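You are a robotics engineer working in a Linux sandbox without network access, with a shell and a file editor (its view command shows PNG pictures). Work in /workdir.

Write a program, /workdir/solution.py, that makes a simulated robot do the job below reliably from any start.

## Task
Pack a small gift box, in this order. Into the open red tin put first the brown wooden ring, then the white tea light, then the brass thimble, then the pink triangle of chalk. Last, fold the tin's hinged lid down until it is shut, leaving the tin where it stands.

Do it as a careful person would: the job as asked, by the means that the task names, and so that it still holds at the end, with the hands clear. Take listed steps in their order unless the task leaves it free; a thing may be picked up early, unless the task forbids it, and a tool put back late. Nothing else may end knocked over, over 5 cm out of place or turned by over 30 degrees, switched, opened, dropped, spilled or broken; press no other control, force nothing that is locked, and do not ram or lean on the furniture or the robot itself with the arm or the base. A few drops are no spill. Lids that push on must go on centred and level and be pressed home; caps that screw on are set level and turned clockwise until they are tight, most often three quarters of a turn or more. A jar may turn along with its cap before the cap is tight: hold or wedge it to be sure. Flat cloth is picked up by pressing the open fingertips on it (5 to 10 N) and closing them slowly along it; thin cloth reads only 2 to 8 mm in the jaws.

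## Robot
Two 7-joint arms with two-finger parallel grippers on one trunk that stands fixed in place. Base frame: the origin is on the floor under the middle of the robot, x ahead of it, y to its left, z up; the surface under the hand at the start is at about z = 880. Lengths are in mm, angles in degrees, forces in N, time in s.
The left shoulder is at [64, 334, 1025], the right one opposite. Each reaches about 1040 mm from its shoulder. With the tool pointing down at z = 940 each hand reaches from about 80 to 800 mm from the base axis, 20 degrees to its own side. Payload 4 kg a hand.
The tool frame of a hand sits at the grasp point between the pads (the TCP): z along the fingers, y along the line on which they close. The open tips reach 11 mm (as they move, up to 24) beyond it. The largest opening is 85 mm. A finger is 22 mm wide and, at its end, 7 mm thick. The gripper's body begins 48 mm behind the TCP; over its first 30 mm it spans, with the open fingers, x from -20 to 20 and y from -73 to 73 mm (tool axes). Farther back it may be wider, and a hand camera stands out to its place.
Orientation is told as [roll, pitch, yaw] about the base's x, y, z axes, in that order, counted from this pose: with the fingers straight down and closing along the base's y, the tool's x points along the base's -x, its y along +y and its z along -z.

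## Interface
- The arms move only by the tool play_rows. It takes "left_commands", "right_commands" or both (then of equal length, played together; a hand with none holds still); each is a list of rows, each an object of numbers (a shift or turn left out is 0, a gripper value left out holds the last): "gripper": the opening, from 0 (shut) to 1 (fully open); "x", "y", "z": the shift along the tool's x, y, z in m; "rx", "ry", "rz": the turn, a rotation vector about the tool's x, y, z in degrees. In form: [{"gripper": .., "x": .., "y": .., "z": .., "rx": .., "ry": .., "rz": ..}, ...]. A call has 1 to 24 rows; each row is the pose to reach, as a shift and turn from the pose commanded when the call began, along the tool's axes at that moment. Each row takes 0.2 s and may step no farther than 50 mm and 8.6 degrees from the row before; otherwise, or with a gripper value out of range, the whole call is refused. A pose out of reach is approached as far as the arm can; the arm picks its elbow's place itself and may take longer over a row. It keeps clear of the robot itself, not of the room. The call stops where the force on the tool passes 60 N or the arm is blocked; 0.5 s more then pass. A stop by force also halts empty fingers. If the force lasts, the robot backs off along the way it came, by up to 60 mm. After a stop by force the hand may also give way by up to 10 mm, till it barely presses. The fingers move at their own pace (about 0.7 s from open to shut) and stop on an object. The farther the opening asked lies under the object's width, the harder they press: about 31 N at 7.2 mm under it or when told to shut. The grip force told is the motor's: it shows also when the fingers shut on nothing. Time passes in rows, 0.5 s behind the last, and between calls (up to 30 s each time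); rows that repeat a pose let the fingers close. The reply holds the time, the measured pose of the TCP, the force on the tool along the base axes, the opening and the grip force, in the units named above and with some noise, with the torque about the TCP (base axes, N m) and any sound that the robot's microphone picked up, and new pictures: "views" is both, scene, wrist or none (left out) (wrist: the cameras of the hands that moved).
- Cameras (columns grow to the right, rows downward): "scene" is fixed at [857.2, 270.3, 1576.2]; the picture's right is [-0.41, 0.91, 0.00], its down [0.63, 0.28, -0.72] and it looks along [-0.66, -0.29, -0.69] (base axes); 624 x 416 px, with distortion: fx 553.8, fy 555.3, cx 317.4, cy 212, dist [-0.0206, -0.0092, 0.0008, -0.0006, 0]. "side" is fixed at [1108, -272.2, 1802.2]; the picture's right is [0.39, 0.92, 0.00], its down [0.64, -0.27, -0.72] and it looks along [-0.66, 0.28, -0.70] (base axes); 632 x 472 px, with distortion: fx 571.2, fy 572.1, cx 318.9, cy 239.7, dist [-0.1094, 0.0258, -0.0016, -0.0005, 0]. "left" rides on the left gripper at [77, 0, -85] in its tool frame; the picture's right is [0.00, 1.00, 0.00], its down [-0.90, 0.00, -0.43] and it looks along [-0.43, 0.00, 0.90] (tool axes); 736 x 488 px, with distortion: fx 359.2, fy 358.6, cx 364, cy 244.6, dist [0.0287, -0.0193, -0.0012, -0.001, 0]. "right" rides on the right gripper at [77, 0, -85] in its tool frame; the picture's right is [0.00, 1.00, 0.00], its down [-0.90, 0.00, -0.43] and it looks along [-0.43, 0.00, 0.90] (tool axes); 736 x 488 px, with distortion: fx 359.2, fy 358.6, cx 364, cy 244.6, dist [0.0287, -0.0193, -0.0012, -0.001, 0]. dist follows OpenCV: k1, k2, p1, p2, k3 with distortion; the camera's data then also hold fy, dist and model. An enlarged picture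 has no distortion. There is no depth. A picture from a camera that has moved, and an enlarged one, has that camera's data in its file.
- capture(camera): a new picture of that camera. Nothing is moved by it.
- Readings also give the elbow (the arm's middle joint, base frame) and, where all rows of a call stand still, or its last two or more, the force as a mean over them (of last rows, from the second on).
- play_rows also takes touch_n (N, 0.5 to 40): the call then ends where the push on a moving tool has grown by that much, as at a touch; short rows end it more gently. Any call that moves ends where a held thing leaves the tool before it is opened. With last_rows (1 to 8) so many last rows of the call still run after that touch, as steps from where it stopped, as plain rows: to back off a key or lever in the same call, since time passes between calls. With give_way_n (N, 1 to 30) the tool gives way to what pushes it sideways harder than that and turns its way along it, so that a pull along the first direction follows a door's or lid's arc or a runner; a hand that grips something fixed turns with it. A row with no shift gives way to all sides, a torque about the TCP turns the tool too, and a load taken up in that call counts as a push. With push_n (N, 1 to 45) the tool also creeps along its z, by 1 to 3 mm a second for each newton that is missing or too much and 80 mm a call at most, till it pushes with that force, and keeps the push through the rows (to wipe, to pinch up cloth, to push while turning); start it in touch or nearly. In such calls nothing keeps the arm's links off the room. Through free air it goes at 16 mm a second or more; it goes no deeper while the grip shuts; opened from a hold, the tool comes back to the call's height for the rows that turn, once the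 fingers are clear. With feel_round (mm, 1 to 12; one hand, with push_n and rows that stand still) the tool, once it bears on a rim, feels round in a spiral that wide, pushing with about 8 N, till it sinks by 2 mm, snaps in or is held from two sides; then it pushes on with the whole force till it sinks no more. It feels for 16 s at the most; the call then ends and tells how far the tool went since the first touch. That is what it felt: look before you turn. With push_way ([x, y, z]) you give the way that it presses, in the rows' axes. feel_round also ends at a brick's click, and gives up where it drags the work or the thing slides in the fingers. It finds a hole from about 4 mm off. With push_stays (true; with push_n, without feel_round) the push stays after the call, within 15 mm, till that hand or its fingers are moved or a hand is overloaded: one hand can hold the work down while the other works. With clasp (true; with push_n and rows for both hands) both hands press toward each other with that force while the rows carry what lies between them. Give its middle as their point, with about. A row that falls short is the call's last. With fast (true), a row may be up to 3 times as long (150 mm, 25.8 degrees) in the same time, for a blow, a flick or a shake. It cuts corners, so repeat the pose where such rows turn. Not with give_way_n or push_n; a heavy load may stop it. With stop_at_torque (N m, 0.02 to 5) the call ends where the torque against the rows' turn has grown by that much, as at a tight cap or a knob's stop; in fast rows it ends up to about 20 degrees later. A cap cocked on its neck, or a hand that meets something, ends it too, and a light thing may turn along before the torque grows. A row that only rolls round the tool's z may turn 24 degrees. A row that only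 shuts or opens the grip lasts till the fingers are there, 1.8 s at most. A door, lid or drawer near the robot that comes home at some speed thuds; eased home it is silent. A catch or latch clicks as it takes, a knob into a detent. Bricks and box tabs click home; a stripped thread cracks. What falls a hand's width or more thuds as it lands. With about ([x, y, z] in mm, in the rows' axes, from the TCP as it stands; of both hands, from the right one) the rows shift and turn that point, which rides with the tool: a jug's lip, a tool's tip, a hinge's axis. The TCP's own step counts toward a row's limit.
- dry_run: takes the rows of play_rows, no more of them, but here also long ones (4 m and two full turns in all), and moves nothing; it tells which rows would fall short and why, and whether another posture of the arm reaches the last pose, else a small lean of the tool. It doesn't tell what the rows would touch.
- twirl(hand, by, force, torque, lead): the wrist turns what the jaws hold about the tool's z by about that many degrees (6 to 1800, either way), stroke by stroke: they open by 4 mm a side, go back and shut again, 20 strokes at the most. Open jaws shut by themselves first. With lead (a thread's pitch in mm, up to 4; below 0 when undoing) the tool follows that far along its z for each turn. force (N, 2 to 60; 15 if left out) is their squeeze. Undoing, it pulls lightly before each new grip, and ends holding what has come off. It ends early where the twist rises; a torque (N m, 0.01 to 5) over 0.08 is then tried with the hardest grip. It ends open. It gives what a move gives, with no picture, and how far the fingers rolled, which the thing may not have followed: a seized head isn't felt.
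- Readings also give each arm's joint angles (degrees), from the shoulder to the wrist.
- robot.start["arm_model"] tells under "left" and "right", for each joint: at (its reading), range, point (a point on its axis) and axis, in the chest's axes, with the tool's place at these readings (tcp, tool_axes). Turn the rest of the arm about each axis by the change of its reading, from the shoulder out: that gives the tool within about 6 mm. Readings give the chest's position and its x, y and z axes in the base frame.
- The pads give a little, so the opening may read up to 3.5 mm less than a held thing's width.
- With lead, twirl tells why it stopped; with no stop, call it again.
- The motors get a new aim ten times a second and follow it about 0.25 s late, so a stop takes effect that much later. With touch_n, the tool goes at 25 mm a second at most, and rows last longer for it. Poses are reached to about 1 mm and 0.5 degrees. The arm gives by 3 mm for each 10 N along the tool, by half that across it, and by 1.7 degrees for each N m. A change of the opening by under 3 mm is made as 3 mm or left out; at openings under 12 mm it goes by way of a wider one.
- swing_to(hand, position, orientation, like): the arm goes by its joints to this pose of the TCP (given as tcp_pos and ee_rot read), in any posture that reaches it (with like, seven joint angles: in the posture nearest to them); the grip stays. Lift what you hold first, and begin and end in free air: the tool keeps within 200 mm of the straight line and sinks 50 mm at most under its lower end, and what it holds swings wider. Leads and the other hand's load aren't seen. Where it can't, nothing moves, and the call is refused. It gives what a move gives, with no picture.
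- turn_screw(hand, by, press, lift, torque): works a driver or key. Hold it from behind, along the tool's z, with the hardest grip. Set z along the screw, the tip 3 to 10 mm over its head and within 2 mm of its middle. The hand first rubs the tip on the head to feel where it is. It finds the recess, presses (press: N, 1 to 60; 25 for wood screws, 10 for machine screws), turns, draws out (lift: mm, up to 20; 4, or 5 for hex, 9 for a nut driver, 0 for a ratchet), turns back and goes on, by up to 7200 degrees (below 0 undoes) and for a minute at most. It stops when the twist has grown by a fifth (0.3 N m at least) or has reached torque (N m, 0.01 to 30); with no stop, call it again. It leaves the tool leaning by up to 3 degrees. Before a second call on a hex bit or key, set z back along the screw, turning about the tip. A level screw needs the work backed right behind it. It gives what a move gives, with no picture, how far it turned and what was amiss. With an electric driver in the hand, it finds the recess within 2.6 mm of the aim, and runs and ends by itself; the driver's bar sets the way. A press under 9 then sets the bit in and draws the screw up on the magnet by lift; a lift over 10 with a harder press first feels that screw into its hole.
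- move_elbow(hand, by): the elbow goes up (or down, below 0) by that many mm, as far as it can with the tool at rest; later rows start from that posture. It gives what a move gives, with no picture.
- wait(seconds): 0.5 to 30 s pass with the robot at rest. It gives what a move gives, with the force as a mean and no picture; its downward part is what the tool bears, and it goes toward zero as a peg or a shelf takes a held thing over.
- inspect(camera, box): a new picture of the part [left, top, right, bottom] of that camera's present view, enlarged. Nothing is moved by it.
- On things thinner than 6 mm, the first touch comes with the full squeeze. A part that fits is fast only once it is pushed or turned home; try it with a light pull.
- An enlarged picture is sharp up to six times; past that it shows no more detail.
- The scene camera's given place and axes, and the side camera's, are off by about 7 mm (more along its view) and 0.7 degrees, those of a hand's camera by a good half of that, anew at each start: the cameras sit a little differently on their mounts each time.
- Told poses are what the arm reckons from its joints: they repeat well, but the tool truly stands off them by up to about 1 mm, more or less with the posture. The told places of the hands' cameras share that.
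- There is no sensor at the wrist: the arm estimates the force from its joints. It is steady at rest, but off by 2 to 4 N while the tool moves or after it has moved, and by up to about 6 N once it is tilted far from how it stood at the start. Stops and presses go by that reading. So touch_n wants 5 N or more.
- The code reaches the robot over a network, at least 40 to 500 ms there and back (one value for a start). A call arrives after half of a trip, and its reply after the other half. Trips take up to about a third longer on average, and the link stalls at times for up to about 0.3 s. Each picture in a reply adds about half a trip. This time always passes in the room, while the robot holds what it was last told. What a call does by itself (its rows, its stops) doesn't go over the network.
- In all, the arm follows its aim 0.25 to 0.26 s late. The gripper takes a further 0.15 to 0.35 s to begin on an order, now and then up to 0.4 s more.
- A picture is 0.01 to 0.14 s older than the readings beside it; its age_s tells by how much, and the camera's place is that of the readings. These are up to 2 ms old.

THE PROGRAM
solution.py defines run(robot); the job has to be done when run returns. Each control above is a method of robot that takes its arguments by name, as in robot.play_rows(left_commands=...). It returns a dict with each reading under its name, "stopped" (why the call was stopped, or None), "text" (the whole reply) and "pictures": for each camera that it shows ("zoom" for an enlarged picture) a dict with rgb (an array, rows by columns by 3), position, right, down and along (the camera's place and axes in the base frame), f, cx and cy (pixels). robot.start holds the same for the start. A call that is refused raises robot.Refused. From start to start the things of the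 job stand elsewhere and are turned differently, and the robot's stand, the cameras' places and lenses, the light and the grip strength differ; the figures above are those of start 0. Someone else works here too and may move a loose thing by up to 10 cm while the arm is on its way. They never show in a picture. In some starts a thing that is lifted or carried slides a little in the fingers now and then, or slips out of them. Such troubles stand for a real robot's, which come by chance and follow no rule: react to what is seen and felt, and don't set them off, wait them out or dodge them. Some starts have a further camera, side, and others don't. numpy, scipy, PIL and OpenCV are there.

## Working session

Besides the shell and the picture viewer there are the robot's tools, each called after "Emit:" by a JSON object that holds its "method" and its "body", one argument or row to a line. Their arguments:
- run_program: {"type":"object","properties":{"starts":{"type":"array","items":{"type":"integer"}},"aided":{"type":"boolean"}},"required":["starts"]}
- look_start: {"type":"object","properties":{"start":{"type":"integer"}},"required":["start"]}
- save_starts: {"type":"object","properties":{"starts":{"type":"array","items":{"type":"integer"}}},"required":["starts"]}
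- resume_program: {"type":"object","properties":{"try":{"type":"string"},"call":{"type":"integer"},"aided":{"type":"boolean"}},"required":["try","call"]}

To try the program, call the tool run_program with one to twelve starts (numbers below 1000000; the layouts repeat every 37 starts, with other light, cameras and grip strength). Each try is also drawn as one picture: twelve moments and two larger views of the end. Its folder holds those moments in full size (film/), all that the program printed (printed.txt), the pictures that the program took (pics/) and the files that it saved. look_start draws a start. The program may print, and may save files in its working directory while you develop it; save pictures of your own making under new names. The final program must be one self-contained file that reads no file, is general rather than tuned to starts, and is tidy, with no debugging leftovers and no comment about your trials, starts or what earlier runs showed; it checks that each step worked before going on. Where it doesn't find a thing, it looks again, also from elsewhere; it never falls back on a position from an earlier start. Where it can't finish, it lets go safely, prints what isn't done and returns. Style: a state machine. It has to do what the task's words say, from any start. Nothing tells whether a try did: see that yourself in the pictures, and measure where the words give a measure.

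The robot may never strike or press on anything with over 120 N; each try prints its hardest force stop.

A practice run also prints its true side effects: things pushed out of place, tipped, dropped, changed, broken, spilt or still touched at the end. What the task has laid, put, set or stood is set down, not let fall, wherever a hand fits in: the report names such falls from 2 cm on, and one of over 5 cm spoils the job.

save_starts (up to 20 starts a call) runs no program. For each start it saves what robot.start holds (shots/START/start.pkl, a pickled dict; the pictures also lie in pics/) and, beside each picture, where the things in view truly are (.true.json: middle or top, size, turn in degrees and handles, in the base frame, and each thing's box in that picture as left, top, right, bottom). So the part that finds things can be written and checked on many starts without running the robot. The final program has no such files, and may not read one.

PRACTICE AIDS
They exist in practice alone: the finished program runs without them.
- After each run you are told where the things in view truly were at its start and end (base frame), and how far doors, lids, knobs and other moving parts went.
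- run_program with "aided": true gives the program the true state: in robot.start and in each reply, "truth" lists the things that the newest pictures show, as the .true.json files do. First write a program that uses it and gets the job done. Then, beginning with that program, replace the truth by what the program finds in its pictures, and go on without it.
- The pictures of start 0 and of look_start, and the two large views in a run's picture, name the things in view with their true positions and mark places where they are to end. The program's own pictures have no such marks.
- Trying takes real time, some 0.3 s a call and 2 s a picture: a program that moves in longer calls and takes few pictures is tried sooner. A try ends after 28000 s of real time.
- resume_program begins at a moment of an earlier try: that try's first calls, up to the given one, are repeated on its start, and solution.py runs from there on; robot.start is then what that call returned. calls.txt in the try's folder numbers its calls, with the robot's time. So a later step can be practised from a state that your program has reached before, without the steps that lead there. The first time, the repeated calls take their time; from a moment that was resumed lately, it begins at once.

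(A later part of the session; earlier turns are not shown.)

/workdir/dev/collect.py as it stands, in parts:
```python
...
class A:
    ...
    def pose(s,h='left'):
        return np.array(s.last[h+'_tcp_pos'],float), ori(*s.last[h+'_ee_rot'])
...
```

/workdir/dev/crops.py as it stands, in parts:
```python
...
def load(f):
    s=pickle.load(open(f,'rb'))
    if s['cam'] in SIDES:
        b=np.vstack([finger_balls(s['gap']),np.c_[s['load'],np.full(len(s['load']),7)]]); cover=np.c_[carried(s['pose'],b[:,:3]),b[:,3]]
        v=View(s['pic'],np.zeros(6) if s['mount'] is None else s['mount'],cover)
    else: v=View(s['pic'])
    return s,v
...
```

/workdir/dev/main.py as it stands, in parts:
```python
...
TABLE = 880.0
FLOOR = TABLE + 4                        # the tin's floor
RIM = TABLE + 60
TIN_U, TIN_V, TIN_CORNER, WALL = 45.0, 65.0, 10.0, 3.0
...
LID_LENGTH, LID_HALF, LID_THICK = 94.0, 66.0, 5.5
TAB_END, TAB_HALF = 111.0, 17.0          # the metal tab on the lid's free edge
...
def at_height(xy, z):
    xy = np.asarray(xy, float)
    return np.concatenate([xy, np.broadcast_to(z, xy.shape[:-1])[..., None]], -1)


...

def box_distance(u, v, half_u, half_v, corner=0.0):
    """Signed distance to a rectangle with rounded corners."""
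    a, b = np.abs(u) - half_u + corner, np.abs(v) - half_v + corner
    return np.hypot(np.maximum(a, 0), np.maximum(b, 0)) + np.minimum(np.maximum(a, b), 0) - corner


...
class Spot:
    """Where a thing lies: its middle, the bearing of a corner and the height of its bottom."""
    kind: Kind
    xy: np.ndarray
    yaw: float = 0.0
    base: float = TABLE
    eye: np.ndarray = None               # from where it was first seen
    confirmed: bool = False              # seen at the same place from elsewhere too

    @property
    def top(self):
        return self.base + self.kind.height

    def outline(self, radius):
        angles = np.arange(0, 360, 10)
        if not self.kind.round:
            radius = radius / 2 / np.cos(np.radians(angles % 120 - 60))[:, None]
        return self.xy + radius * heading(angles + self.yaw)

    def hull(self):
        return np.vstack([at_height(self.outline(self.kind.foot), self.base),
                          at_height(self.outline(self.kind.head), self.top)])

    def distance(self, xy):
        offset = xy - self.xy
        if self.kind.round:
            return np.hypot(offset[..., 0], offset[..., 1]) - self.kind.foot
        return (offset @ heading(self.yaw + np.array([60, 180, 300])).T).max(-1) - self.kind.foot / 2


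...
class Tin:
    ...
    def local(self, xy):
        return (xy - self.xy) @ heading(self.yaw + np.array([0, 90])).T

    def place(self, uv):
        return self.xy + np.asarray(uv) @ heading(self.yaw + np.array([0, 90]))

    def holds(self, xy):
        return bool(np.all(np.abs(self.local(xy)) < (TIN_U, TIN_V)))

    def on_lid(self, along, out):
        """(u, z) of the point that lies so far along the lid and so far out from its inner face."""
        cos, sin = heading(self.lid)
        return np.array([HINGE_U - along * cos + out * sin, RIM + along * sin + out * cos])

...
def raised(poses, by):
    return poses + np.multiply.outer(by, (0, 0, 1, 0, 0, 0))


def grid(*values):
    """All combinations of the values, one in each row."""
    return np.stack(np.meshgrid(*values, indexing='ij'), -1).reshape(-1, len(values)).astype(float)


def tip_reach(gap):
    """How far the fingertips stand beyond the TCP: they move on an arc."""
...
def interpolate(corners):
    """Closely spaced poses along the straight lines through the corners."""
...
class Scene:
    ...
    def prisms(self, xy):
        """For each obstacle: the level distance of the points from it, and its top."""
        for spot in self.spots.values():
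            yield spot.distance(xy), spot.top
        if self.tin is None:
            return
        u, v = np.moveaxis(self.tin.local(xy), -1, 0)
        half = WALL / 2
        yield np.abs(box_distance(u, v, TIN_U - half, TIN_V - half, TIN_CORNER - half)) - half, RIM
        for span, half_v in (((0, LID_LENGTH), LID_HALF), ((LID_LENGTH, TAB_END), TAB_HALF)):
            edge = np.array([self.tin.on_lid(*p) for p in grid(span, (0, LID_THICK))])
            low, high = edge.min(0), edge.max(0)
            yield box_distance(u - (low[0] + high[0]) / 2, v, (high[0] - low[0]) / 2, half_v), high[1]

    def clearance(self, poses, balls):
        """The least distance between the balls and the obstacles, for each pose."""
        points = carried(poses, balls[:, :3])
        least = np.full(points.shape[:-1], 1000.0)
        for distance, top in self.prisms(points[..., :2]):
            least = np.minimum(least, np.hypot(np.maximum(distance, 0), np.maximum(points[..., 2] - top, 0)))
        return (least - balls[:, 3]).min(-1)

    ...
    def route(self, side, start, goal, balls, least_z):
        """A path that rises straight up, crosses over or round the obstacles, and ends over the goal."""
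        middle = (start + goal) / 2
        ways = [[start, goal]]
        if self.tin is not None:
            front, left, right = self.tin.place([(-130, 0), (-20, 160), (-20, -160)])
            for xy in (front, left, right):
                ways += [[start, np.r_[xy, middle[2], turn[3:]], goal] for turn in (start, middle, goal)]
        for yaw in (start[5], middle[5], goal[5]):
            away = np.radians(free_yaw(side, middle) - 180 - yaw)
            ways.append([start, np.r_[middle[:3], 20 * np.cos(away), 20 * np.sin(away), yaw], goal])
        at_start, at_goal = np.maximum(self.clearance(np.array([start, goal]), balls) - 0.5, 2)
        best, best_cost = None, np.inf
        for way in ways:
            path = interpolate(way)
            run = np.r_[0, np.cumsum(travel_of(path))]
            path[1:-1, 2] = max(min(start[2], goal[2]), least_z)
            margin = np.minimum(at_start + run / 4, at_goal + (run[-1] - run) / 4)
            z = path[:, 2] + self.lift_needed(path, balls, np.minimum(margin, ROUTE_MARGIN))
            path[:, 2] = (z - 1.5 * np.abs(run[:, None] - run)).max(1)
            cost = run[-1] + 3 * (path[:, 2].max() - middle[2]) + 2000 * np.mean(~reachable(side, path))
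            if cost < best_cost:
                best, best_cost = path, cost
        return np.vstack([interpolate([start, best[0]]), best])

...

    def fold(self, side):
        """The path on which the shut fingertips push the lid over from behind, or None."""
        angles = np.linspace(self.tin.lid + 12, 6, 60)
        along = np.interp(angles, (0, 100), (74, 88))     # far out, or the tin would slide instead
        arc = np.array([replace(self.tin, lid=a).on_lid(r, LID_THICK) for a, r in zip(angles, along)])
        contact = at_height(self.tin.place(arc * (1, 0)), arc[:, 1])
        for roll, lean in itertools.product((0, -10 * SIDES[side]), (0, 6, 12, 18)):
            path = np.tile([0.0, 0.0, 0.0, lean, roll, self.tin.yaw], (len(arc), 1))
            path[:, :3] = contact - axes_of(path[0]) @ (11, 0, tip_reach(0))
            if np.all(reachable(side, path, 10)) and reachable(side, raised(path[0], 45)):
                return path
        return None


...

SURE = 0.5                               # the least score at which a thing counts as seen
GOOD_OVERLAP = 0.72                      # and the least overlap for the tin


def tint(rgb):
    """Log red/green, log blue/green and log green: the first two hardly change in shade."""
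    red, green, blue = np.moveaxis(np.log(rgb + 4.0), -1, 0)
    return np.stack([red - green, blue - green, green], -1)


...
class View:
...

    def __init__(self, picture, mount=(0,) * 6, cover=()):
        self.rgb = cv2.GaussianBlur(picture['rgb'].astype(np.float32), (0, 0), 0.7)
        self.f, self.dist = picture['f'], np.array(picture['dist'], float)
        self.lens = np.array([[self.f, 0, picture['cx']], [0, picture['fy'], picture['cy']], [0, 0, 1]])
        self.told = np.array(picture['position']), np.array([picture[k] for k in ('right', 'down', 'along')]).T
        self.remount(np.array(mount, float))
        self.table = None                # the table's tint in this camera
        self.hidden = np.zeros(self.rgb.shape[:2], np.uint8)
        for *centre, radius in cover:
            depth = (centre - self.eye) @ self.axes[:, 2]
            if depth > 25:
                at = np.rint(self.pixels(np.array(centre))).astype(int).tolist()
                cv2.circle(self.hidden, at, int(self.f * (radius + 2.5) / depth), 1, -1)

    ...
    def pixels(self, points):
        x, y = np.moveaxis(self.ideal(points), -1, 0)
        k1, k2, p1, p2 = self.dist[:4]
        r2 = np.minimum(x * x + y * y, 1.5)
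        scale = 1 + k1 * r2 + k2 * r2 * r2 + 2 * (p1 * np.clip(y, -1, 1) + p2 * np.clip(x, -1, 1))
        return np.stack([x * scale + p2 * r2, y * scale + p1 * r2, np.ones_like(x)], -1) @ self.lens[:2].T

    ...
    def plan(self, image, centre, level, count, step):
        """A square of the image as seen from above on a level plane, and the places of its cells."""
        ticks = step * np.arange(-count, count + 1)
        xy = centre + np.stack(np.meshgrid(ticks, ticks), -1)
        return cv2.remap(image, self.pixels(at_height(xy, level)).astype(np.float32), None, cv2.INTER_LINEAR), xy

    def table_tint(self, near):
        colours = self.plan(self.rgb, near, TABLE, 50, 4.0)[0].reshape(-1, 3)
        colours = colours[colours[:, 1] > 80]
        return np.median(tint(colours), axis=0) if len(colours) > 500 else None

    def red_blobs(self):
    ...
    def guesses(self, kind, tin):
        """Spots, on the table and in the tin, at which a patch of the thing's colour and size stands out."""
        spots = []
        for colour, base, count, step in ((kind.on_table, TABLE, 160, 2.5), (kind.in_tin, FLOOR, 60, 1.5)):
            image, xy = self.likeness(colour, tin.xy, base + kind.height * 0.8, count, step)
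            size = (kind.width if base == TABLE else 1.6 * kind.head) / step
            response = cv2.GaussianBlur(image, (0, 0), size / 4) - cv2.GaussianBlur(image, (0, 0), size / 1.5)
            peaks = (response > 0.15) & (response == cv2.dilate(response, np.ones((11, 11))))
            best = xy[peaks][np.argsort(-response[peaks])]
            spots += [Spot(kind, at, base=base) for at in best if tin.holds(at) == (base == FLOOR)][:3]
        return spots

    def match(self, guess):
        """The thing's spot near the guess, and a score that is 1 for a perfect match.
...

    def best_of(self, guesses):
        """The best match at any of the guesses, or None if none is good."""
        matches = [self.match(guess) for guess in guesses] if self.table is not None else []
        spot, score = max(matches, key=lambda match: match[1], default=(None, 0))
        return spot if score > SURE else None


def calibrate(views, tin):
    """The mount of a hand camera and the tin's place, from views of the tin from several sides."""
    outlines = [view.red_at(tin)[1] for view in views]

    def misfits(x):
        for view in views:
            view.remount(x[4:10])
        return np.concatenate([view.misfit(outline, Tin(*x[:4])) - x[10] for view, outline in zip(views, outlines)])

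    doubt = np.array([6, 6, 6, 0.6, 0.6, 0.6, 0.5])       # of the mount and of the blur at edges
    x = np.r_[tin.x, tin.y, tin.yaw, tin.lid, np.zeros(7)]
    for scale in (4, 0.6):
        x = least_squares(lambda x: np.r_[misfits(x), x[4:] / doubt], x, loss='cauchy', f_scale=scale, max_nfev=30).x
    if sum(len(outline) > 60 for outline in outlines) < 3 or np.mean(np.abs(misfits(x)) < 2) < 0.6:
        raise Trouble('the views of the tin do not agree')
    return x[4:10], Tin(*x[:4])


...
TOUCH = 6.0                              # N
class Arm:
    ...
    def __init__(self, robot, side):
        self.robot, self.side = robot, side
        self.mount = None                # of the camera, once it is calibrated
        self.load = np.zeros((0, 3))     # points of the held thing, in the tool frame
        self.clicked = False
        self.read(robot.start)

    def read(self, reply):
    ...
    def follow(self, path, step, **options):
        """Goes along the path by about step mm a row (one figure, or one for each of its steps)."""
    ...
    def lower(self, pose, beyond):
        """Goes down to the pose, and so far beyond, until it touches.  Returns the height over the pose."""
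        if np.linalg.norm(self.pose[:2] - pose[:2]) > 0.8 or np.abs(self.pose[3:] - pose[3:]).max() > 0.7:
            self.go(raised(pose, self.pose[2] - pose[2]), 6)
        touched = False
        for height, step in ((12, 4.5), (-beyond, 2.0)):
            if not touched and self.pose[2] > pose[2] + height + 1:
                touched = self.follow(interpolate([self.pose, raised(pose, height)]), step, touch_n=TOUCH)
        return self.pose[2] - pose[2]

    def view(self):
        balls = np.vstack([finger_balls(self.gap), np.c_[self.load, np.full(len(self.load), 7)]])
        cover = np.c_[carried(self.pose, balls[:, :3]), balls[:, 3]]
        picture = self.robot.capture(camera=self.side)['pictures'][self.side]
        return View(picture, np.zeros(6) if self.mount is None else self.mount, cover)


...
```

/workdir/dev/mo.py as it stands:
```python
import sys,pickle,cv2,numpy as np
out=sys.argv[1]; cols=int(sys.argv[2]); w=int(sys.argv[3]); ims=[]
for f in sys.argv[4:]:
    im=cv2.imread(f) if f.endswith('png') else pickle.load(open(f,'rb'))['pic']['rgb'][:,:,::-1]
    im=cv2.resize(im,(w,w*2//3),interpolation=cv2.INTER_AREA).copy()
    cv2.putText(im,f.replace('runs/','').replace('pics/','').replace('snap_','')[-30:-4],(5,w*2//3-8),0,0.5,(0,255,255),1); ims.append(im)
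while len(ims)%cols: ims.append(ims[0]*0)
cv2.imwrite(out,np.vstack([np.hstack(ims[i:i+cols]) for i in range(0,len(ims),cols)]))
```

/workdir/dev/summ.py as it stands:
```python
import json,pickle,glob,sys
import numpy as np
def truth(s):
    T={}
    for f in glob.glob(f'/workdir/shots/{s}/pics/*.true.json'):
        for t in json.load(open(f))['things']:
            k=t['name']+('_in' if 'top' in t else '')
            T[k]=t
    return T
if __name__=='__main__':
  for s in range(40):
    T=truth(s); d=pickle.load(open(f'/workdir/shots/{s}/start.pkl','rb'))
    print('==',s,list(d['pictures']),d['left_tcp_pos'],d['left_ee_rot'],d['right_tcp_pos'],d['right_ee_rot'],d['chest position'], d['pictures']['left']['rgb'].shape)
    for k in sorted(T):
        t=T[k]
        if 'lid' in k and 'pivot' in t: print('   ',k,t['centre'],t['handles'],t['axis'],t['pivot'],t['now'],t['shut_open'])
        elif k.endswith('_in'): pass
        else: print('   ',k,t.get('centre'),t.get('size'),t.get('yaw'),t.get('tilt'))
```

```bash
cd /workdir/dev; cat > mv.py <<'E'
import pickle,glob,sys,numpy as np
for d in sorted(glob.glob('/workdir/runs/'+sys.argv[1])):
    last={}
    for f in sorted(glob.glob(d+'/s*.pkl')):
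        s=pickle.load(open(f,'rb'))
        for t in s.get('truth') or []:
            c=np.array(t['centre'])
            if t['name'] in last and np.linalg.norm(c-last[t['name']][0])>8 and not ('load' in s and len(s['load'])) and 'check_p' not in f and 'make_room' not in f:
                print(d[-12:],t['name'],last[t['name']],'->',c,f.split('/')[-1],t.get('tilt'))
            last[t['name']]=(c,f.split('/')[-1])
E
python mv.py '00[79]_*' | cut -c1-200; python - <<'E'
import json
print(json.dumps(json.load(open('/workdir/shots/0/pics/000_scene.true.json')))[:2500])
E
```

```text
{"time_s": 0.0, "things": [{"name": "cedar ring", "centre": [346.0, 26.0, 885.0], "size": [48.0, 46.0, 10.0], "yaw": 47.0, "tilt": 0, "foot_top_z": [880.0, 890.0], "box": [297, 261, 327, 286]}, {"name": "red hinged tin", "top": [500.0, 0.0, 884.0], "size": [120.0, 80.0], "yaw": -90.0}, {"name": "tea light", "centre": [467.0, 144.0, 887.0], "size": [38.0, 38.0, 15.0], "yaw": 13.0, "tilt": 0, "foot_top_z": [880.0, 895.0], "box": [340, 346, 367, 375]}, {"name": "thimble", "centre": [389.0, 203.0, 890.0], "size": [19.0, 19.0, 21.0], "yaw": -153.0, "tilt": 0, "foot_top_z": [880.0, 901.0], "box": [404, 323, 417, 340]}, {"name": "tailors chalk", "centre": [327.0, -65.0, 883.0], "size": [44.0, 40.0, 7.0], "yaw": -50.0, "tilt": 0, "foot_top_z": [880.0, 887.0], "box": [252, 236, 278, 258]}, {"name": "red hinged tin lid", "centre": [551.0, 0.0, 988.0], "handles": [[553.0, 0.0, 1041.0]], "moves": "turns", "axis": [0.0, 1.0, 0.0], "pivot": [547.0, 0.0, 940.0], "now": 92.0, "shut_open": [0.0, 105.0], "box": [172, 291, 274, 369]}, {"name": "red hinged tin", "centre": [500.0, 0.0, 910.0], "size": [130.0, 90.0, 60.0], "yaw": -90.0, "tilt": 0, "foot_top_z": [880.0, 940.0], "box": [194, 284, 303, 385]}, {"name":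 "striped tea towel", "centre": [499.0, -310.0, 881.0], "corners": [[289.0, -180.0, 881.0], [318.0, -480.0, 881.0], [719.0, -446.0, 881.0], [691.0, -146.0, 881.0]], "top_z": 881.0, "own_corners": [[719.0, -446.0, 881.0], [691.0, -146.0, 881.0], [289.0, -180.0, 881.0], [318.0, -480.0, 881.0]], "lies_open": 1.0, "box": [-5, 181, 221, 423]}]}Traceback (most recent call last):
  File "/workdir/dev/mv.py", line 7, in <module>
    c=np.array(t['centre'])
               ~^^^^^^^^^^
KeyError: 'centre'
```

```bash
cd /workdir/dev; sed -i "s/c=np.array(t\['centre'\])/if 'centre' not in t: continue\n            c=np.array(t['centre'])/" mv.py; python mv.py '00[79]_*' | cut -c1-200
```

```text
s/007_start1 folded hand towel (array([ 788., -327.,  966.]), 'snap_06_right_item.pkl') -> [ 787. -322.  932.] snap_06_right_item.pkl 0
s/007_start1 folded hand towel (array([ 787., -322.,  932.]), 'snap_06_right_item.pkl') -> [ 791. -319.  897.] snap_06_right_item.pkl 0
/007_start14 folded hand towel (array([ 788., -277.,  966.]), 'snap_12_left_item.pkl') -> [ 787. -273.  932.] snap_12_left_item.pkl 0
/007_start14 folded hand towel (array([ 787., -273.,  932.]), 'snap_12_left_item.pkl') -> [ 791. -269.  897.] snap_12_left_item.pkl 0
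/007_start20 tea light (array([340.,  88., 887.]), 'snap_10_left_item.pkl') -> [396. 102. 887.] snap_11_left_near.pkl 0
/007_start20 tea light (array([396., 102., 887.]), 'snap_11_left_near.pkl') -> [415. 107. 887.] snap_12_left_item.pkl 0
/007_start25 tea light (array([420.,  43., 887.]), 'snap_10_left_item.pkl') -> [381.  70. 887.] snap_11_left_near.pkl 0
/007_start25 tea light (array([381.,  70., 887.]), 'snap_11_left_near.pkl') -> [373.  76. 887.] snap_12_left_item.pkl 0
s/007_start6 cedar ring (array([340.,  84., 885.]), 'snap_08_left_item.pkl') -> [332.  43. 885.] snap_09_left_near.pkl 0
s/007_start6 cedar ring (array([332.,  43., 885.]), 'snap_09_left_near.pkl') -> [325.   4. 885.] snap_10_left_item.pkl 0
s/007_start8 folded hand towel (array([ 838., -377.,  966.]), 'snap_04_right_item.pkl') -> [ 837. -372.  932.] snap_04_right_item.pkl 0
s/007_start9 folded hand towel (array([ 838., -327.,  966.]), 'snap_10_left_item.pkl') -> [ 837. -323.  932.] snap_10_left_item.pkl 0
s/007_start9 folded hand towel (array([ 837., -323.,  932.]), 'snap_10_left_item.pkl') -> [ 841. -319.  897.] snap_10_left_item.pkl 0
s/009_start0 red hinged tin lid (array([551.,   0., 988.]), 's024_check_packed_left.pkl') -> [499.   0. 943.] s025_check_lid_left.pkl None
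s/009_start1 folded hand towel (array([ 787., -322.,  932.]), 's011_approach_left.pkl') -> [ 788. -327.  966.] s011_approach_left.pkl None
s/009_start1 folded hand towel (array([ 788., -327.,  966.]), 's011_approach_left.pkl') -> [ 791. -319.  897.] s011_approach_left.pkl 0
s/009_start1 folded hand towel (array([ 791., -319.,  897.]), 's011_approach_left.pkl') -> [ 787. -322.  932.] s012_approach_left.pkl 0
s/009_start1 folded hand towel (array([ 787., -322.,  932.]), 's012_approach_left.pkl') -> [ 788. -327.  966.] s012_approach_left.pkl None
s/009_start1 folded hand towel (array([ 788., -327.,  966.]), 's012_approach_left.pkl') -> [ 791. -319.  897.] s012_approach_left.pkl 0
s/009_start1 folded hand towel (array([ 791., -319.,  897.]), 's012_approach_left.pkl') -> [ 787. -322.  932.] s013_approach_left.pkl 0
s/009_start1 folded hand towel (array([ 787., -322.,  932.]), 's013_approach_left.pkl') -> [ 788. -327.  966.] s013_approach_left.pkl None
s/009_start1 folded hand towel (array([ 788., -327.,  966.]), 's013_approach_left.pkl') -> [ 791. -319.  897.] s013_approach_left.pkl 0
s/009_start1 folded hand towel (array([ 791., -319.,  897.]), 's014_grasp_left.pkl') -> [ 787. -322.  932.] s014_grasp_left.pkl 0
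s/009_start1 folded hand towel (array([ 787., -322.,  932.]), 's014_grasp_left.pkl') -> [ 788. -327.  966.] s014_grasp_left.pkl None
s/009_start1 red hinged tin lid (array([501., -47., 988.]), 's025_check_packed_left.pkl') -> [449. -47. 943.] s026_check_lid_left.pkl None
/009_start14 folded hand towel (array([ 791., -269.,  897.]), 's020_carry_left.pkl') -> [ 788. -277.  966.] s022_approach_left.pkl None
/009_start14 folded hand towel (array([ 788., -277.,  966.]), 's022_approach_left.pkl') -> [ 787. -273.  932.] s022_approach_left.pkl 0
/009_start14 folded hand towel (array([ 787., -273.,  932.]), 's022_approach_left.pkl') -> [ 791. -269.  897.] s022_approach_left.pkl 0
/009_start14 folded hand towel (array([ 791., -269.,  897.]), 's023_grasp_left.pkl') -> [ 787. -273.  932.] s023_grasp_left.pkl 0
/009_start14 folded hand towel (array([ 787., -273.,  932.]), 's023_grasp_left.pkl') -> [ 788. -277.  966.] s023_grasp_left.pkl None
/009_start14 red hinged tin lid (array([501.,   0., 988.]), 's025_check_packed_left.pkl') -> [449.   0. 943.] s026_check_lid_left.pkl None
s/009_start3 red hinged tin lid (array([ 602., -100.,  988.]), 's028_check_packed_left.pkl') -> [549. -99. 943.] s029_check_lid_left.pkl None
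```

```bash
cd /workdir/dev; python mo.py m1.png 2 700 ../start0/pics/000_scene.png ../start0/pics/000_side.png ../shots/8/pics/000_scene.png ../shots/13/pics/000_side.png; python - <<'E'
import sys; sys.path.insert(0,'/workdir/dev')
from summ import truth
import numpy as np
A=[]
for s in range(37):
    T=truth(s); c=np.array(T['red hinged tin']['centre'][:2])
    for n in ('cedar ring','tea light','thimble','tailors chalk'):
        if n in T: A.append(np.r_[T[n]['centre'][:2],np.array(T[n]['centre'][:2])-c])
A=np.array(A); print(A.min(0),A.max(0),np.hypot(A[:,2],A[:,3]).max(), np.percentile(np.hypot(A[:,2],A[:,3]),[0,10,50,90]))
E
```

```text
[ 232. -220. -229. -127.] [684. 228. 134. 228.] 288.5550207499429 [ 71.25307011 114.54616861 193.12948684 248.83647808]
```

View /workdir/dev/m1.png

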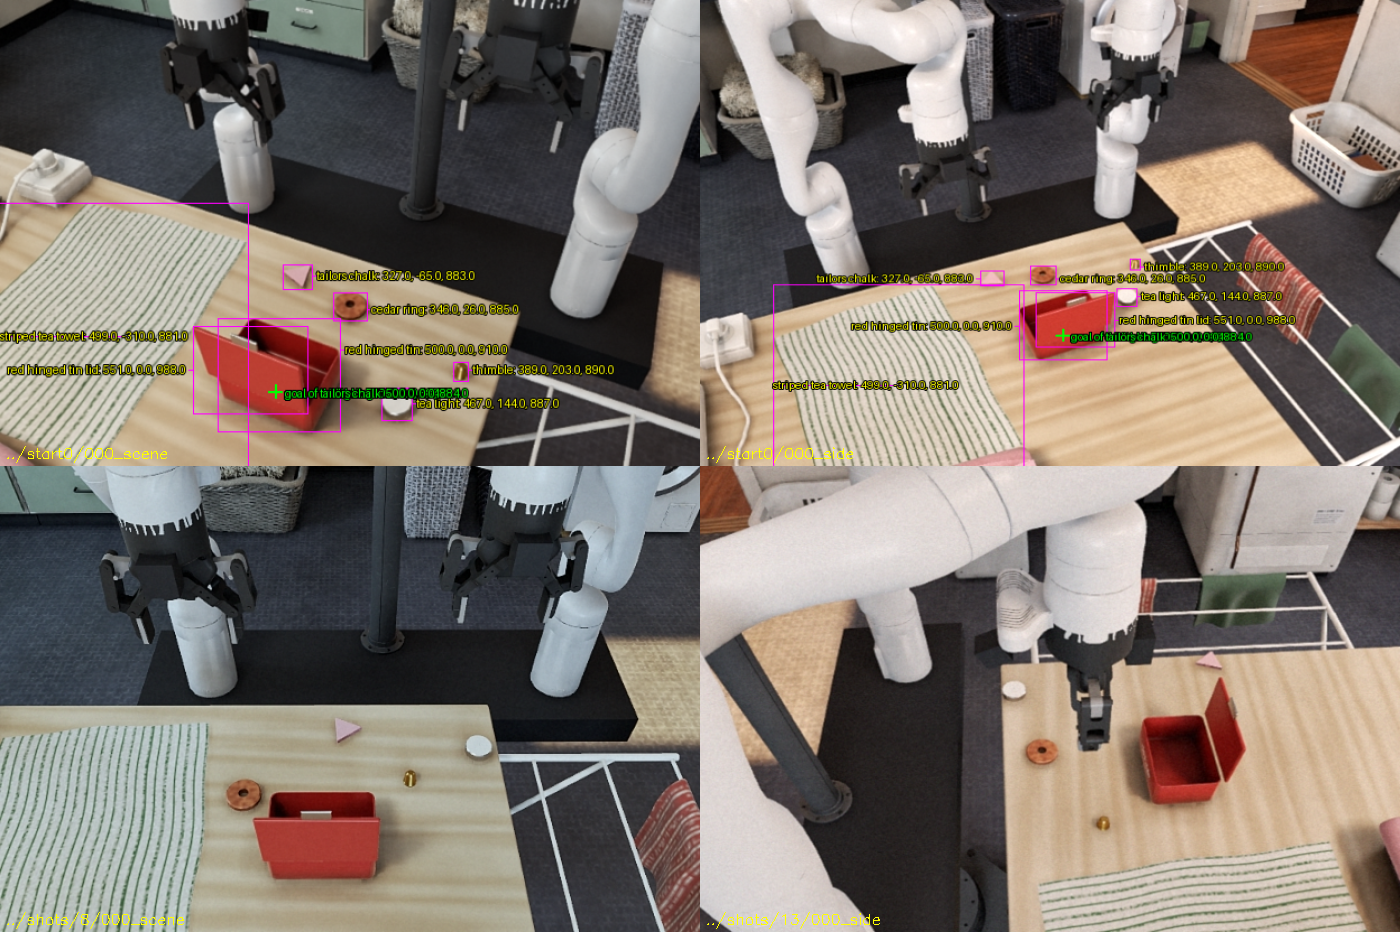

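```bash
cd /workdir/dev; cp main.py main_v1.py; python - <<'E'
import re
s=open('main.py').read()
def rep(a,b,n=1):
    global s
    assert s.count(a)==n,(s.count(a),a)
    s=s.replace(a,b)
rep('''    eye: np.ndarray = None               # from where it was first seen
    confirmed: bool = False              # seen at the same place from elsewhere too

    @property
    def top(self):
        return self.base + self.kind.height
''','''
    @property
    def top(self):
        return self.base + self.kind.height

    @property
    def crown(self):
        """The middle of its top."""
        return at_height(self.xy, self.top)

    def apart(self, other):
        return np.linalg.norm(self.xy - other.xy)
''')
rep('''    def on_lid(self, along, out):''','''    def hides(self, point, eye):
        """Whether the walls or the lid stand between the point and the eye."""
        ray = np.linspace(point, eye, 400)
        return any(np.any((distance < 0.5) & (ray[:, 2] < top)) for distance, top in self.prisms(ray[:, :2]))

    def prisms(self, xy):
        """For the walls, the lid and its tab: the level distance of the points from it, and its top."""
        u, v = np.moveaxis(self.local(xy), -1, 0)
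        half = WALL / 2
        yield np.abs(box_distance(u, v, TIN_U - half, TIN_V - half, TIN_CORNER - half)) - half, RIM
        for span, half_v in (((0, LID_LENGTH), LID_HALF), ((LID_LENGTH, TAB_END), TAB_HALF)):
            edge = np.array([self.on_lid(*p) for p in grid(span, (0, LID_THICK))])
            low, high = edge.min(0), edge.max(0)
            yield box_distance(u - (low[0] + high[0]) / 2, v, (high[0] - low[0]) / 2, half_v), high[1]

    def on_lid(self, along, out):''')
a=s.index("        if self.tin is None:\n            return\n        u, v = np.moveaxis(self.tin.local(xy)"); b=s.index("    def clearance(self, poses, balls):")
s=s[:a]+'''        if self.tin is not None:
            yield from self.tin.prisms(xy)

    def move_tin(self, tin):
        """Enters a new place for the tin, and for what lies in it."""
        for kind, spot in self.spots.items():
            if self.tin.holds(spot.xy):
                self.spots[kind] = replace(spot, xy=tin.place(self.tin.local(spot.xy)))
        self.tin = tin

'''+s[b:]
# move grid up to the first helpers
g='''def grid(*values):
    """All combinations of the values, one in each row."""
    return np.stack(np.meshgrid(*values, indexing='ij'), -1).reshape(-1, len(values)).astype(float)


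'''
rep(g,''); rep('def box_distance(',g+'def box_distance(')
rep('''        """The path on which the shut fingertips push the lid over from behind, or None."""
        angles = np.linspace(self.tin.lid + 12, 6, 60)
        along = np.interp(angles, (0, 100), (74, 88))     # far out, or the tin would slide instead
''','''        """The path on which the shut fingertips push the lid over from behind, or None."""
        angles = self.fold_angles()
        along = np.interp(angles, (0, 100), (83, 88))     # far out, or the tin would slide instead
''')
rep('''    def fold(self, side):''','''    def fold_angles(self):
        return np.linspace(self.tin.lid + 12, 6, 60)

    def fold(self, side):''')
rep('''SURE = 0.5                               # the least score at which a thing counts as seen
GOOD_OVERLAP = 0.72                      # and the least overlap for the tin
''','''SURE = 0.5                               # the least score at which a thing counts as seen
LIKELY = 0.35                            # the same, from close by and where it is known to lie
GOOD_OVERLAP = 0.72                      # the least overlap at which the tin counts as seen
''')
rep('''    def __init__(self, picture, mount=(0,) * 6, cover=()):''','''    def __init__(self, picture, mount=(0,) * 6, cover=(), table=None):''')
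rep("        self.table = None                # the table's tint in this camera","        self.table = table               # the table's tint in this camera")
rep('''    def table_tint(self, near):
        colours = self.plan(self.rgb, near, TABLE, 50, 4.0)[0].reshape(-1, 3)
        colours = colours[colours[:, 1] > 80]
        return np.median(tint(colours), axis=0) if len(colours) > 500 else None
''','''    def shows(self, spot, tin):
        """Whether a thing at this spot would be in plain view."""
        at = np.rint(self.pixels(spot.crown)[::-1]).astype(int)
        framed = np.all((at > 10) & (at < np.subtract(self.hidden.shape, 10)))
        return bool(framed and not self.hidden[tuple(at)] and not tin.hides(spot.crown, self.eye))
''')
rep('''def calibrate(views, tin):''','''def table_tint(views, tin):
    """The tint of the bright ground round the tin."""
    colours = np.vstack([view.plan(view.rgb, tin.xy, TABLE, 50, 4.0)[0].reshape(-1, 3) for view in views])
    return np.median(tint(colours[colours[:, 1] >= min(80, colours[:, 1].max())]), axis=0)


def calibrate(views, tin):''')
rep('''            spots += [Spot(kind, at, base=base) for at in best if tin.holds(at) == (base == FLOOR)][:3]
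''','''            found = [Spot(kind, at, base=base) for at in best[:20] if tin.holds(at) == (base == FLOOR)]
            spots += [spot for spot in found if self.shows(spot, tin)][:3]
''')
rep('''    def best_of(self, guesses):
        """The best match at any of the guesses, or None if none is good."""
        matches = [self.match(guess) for guess in guesses] if self.table is not None else []
        spot, score = max(matches, key=lambda match: match[1], default=(None, 0))
        return spot if score > SURE else None
''','''    def best_of(self, guesses, least=SURE):
        """The best match at any of the guesses, or None if none is good."""
        spot, score = max(map(self.match, guesses), key=lambda match: match[1], default=(None, 0))
        return spot if score > least else None
''')
rep('''        self.mount = None                # of the camera, once it is calibrated
''','''        self.mount = None                # of the camera, once it is calibrated
        self.table = None                # the table's tint in the camera
''')
a=s.index("        touched = False\n        for height, step in"); b=s.index("    def view(self):")
s=s[:a]+'''        height = self.pose[2] - pose[2]
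        for _ in range(12):
            before, far = height, height > 15
            path = interpolate([self.pose, raised(pose, 12 if far else -beyond)])
            touched = self.follow(path, 4.5 if far else 2.0, touch_n=TOUCH)
            height = self.pose[2] - pose[2]
            # The force reading is noisy: an early touch counts only if a second push gets no farther.
            if (height < 1.8 or before - height < 1.5) if touched else not far:
                break
        return height

'''+s[b:]
rep("np.zeros(6) if self.mount is None else self.mount, cover)","np.zeros(6) if self.mount is None else self.mount, cover, self.table)")
open('main.py','w').write(s)
E
grep -n "class State" main.py
```

```text
821:class State(Enum):
```

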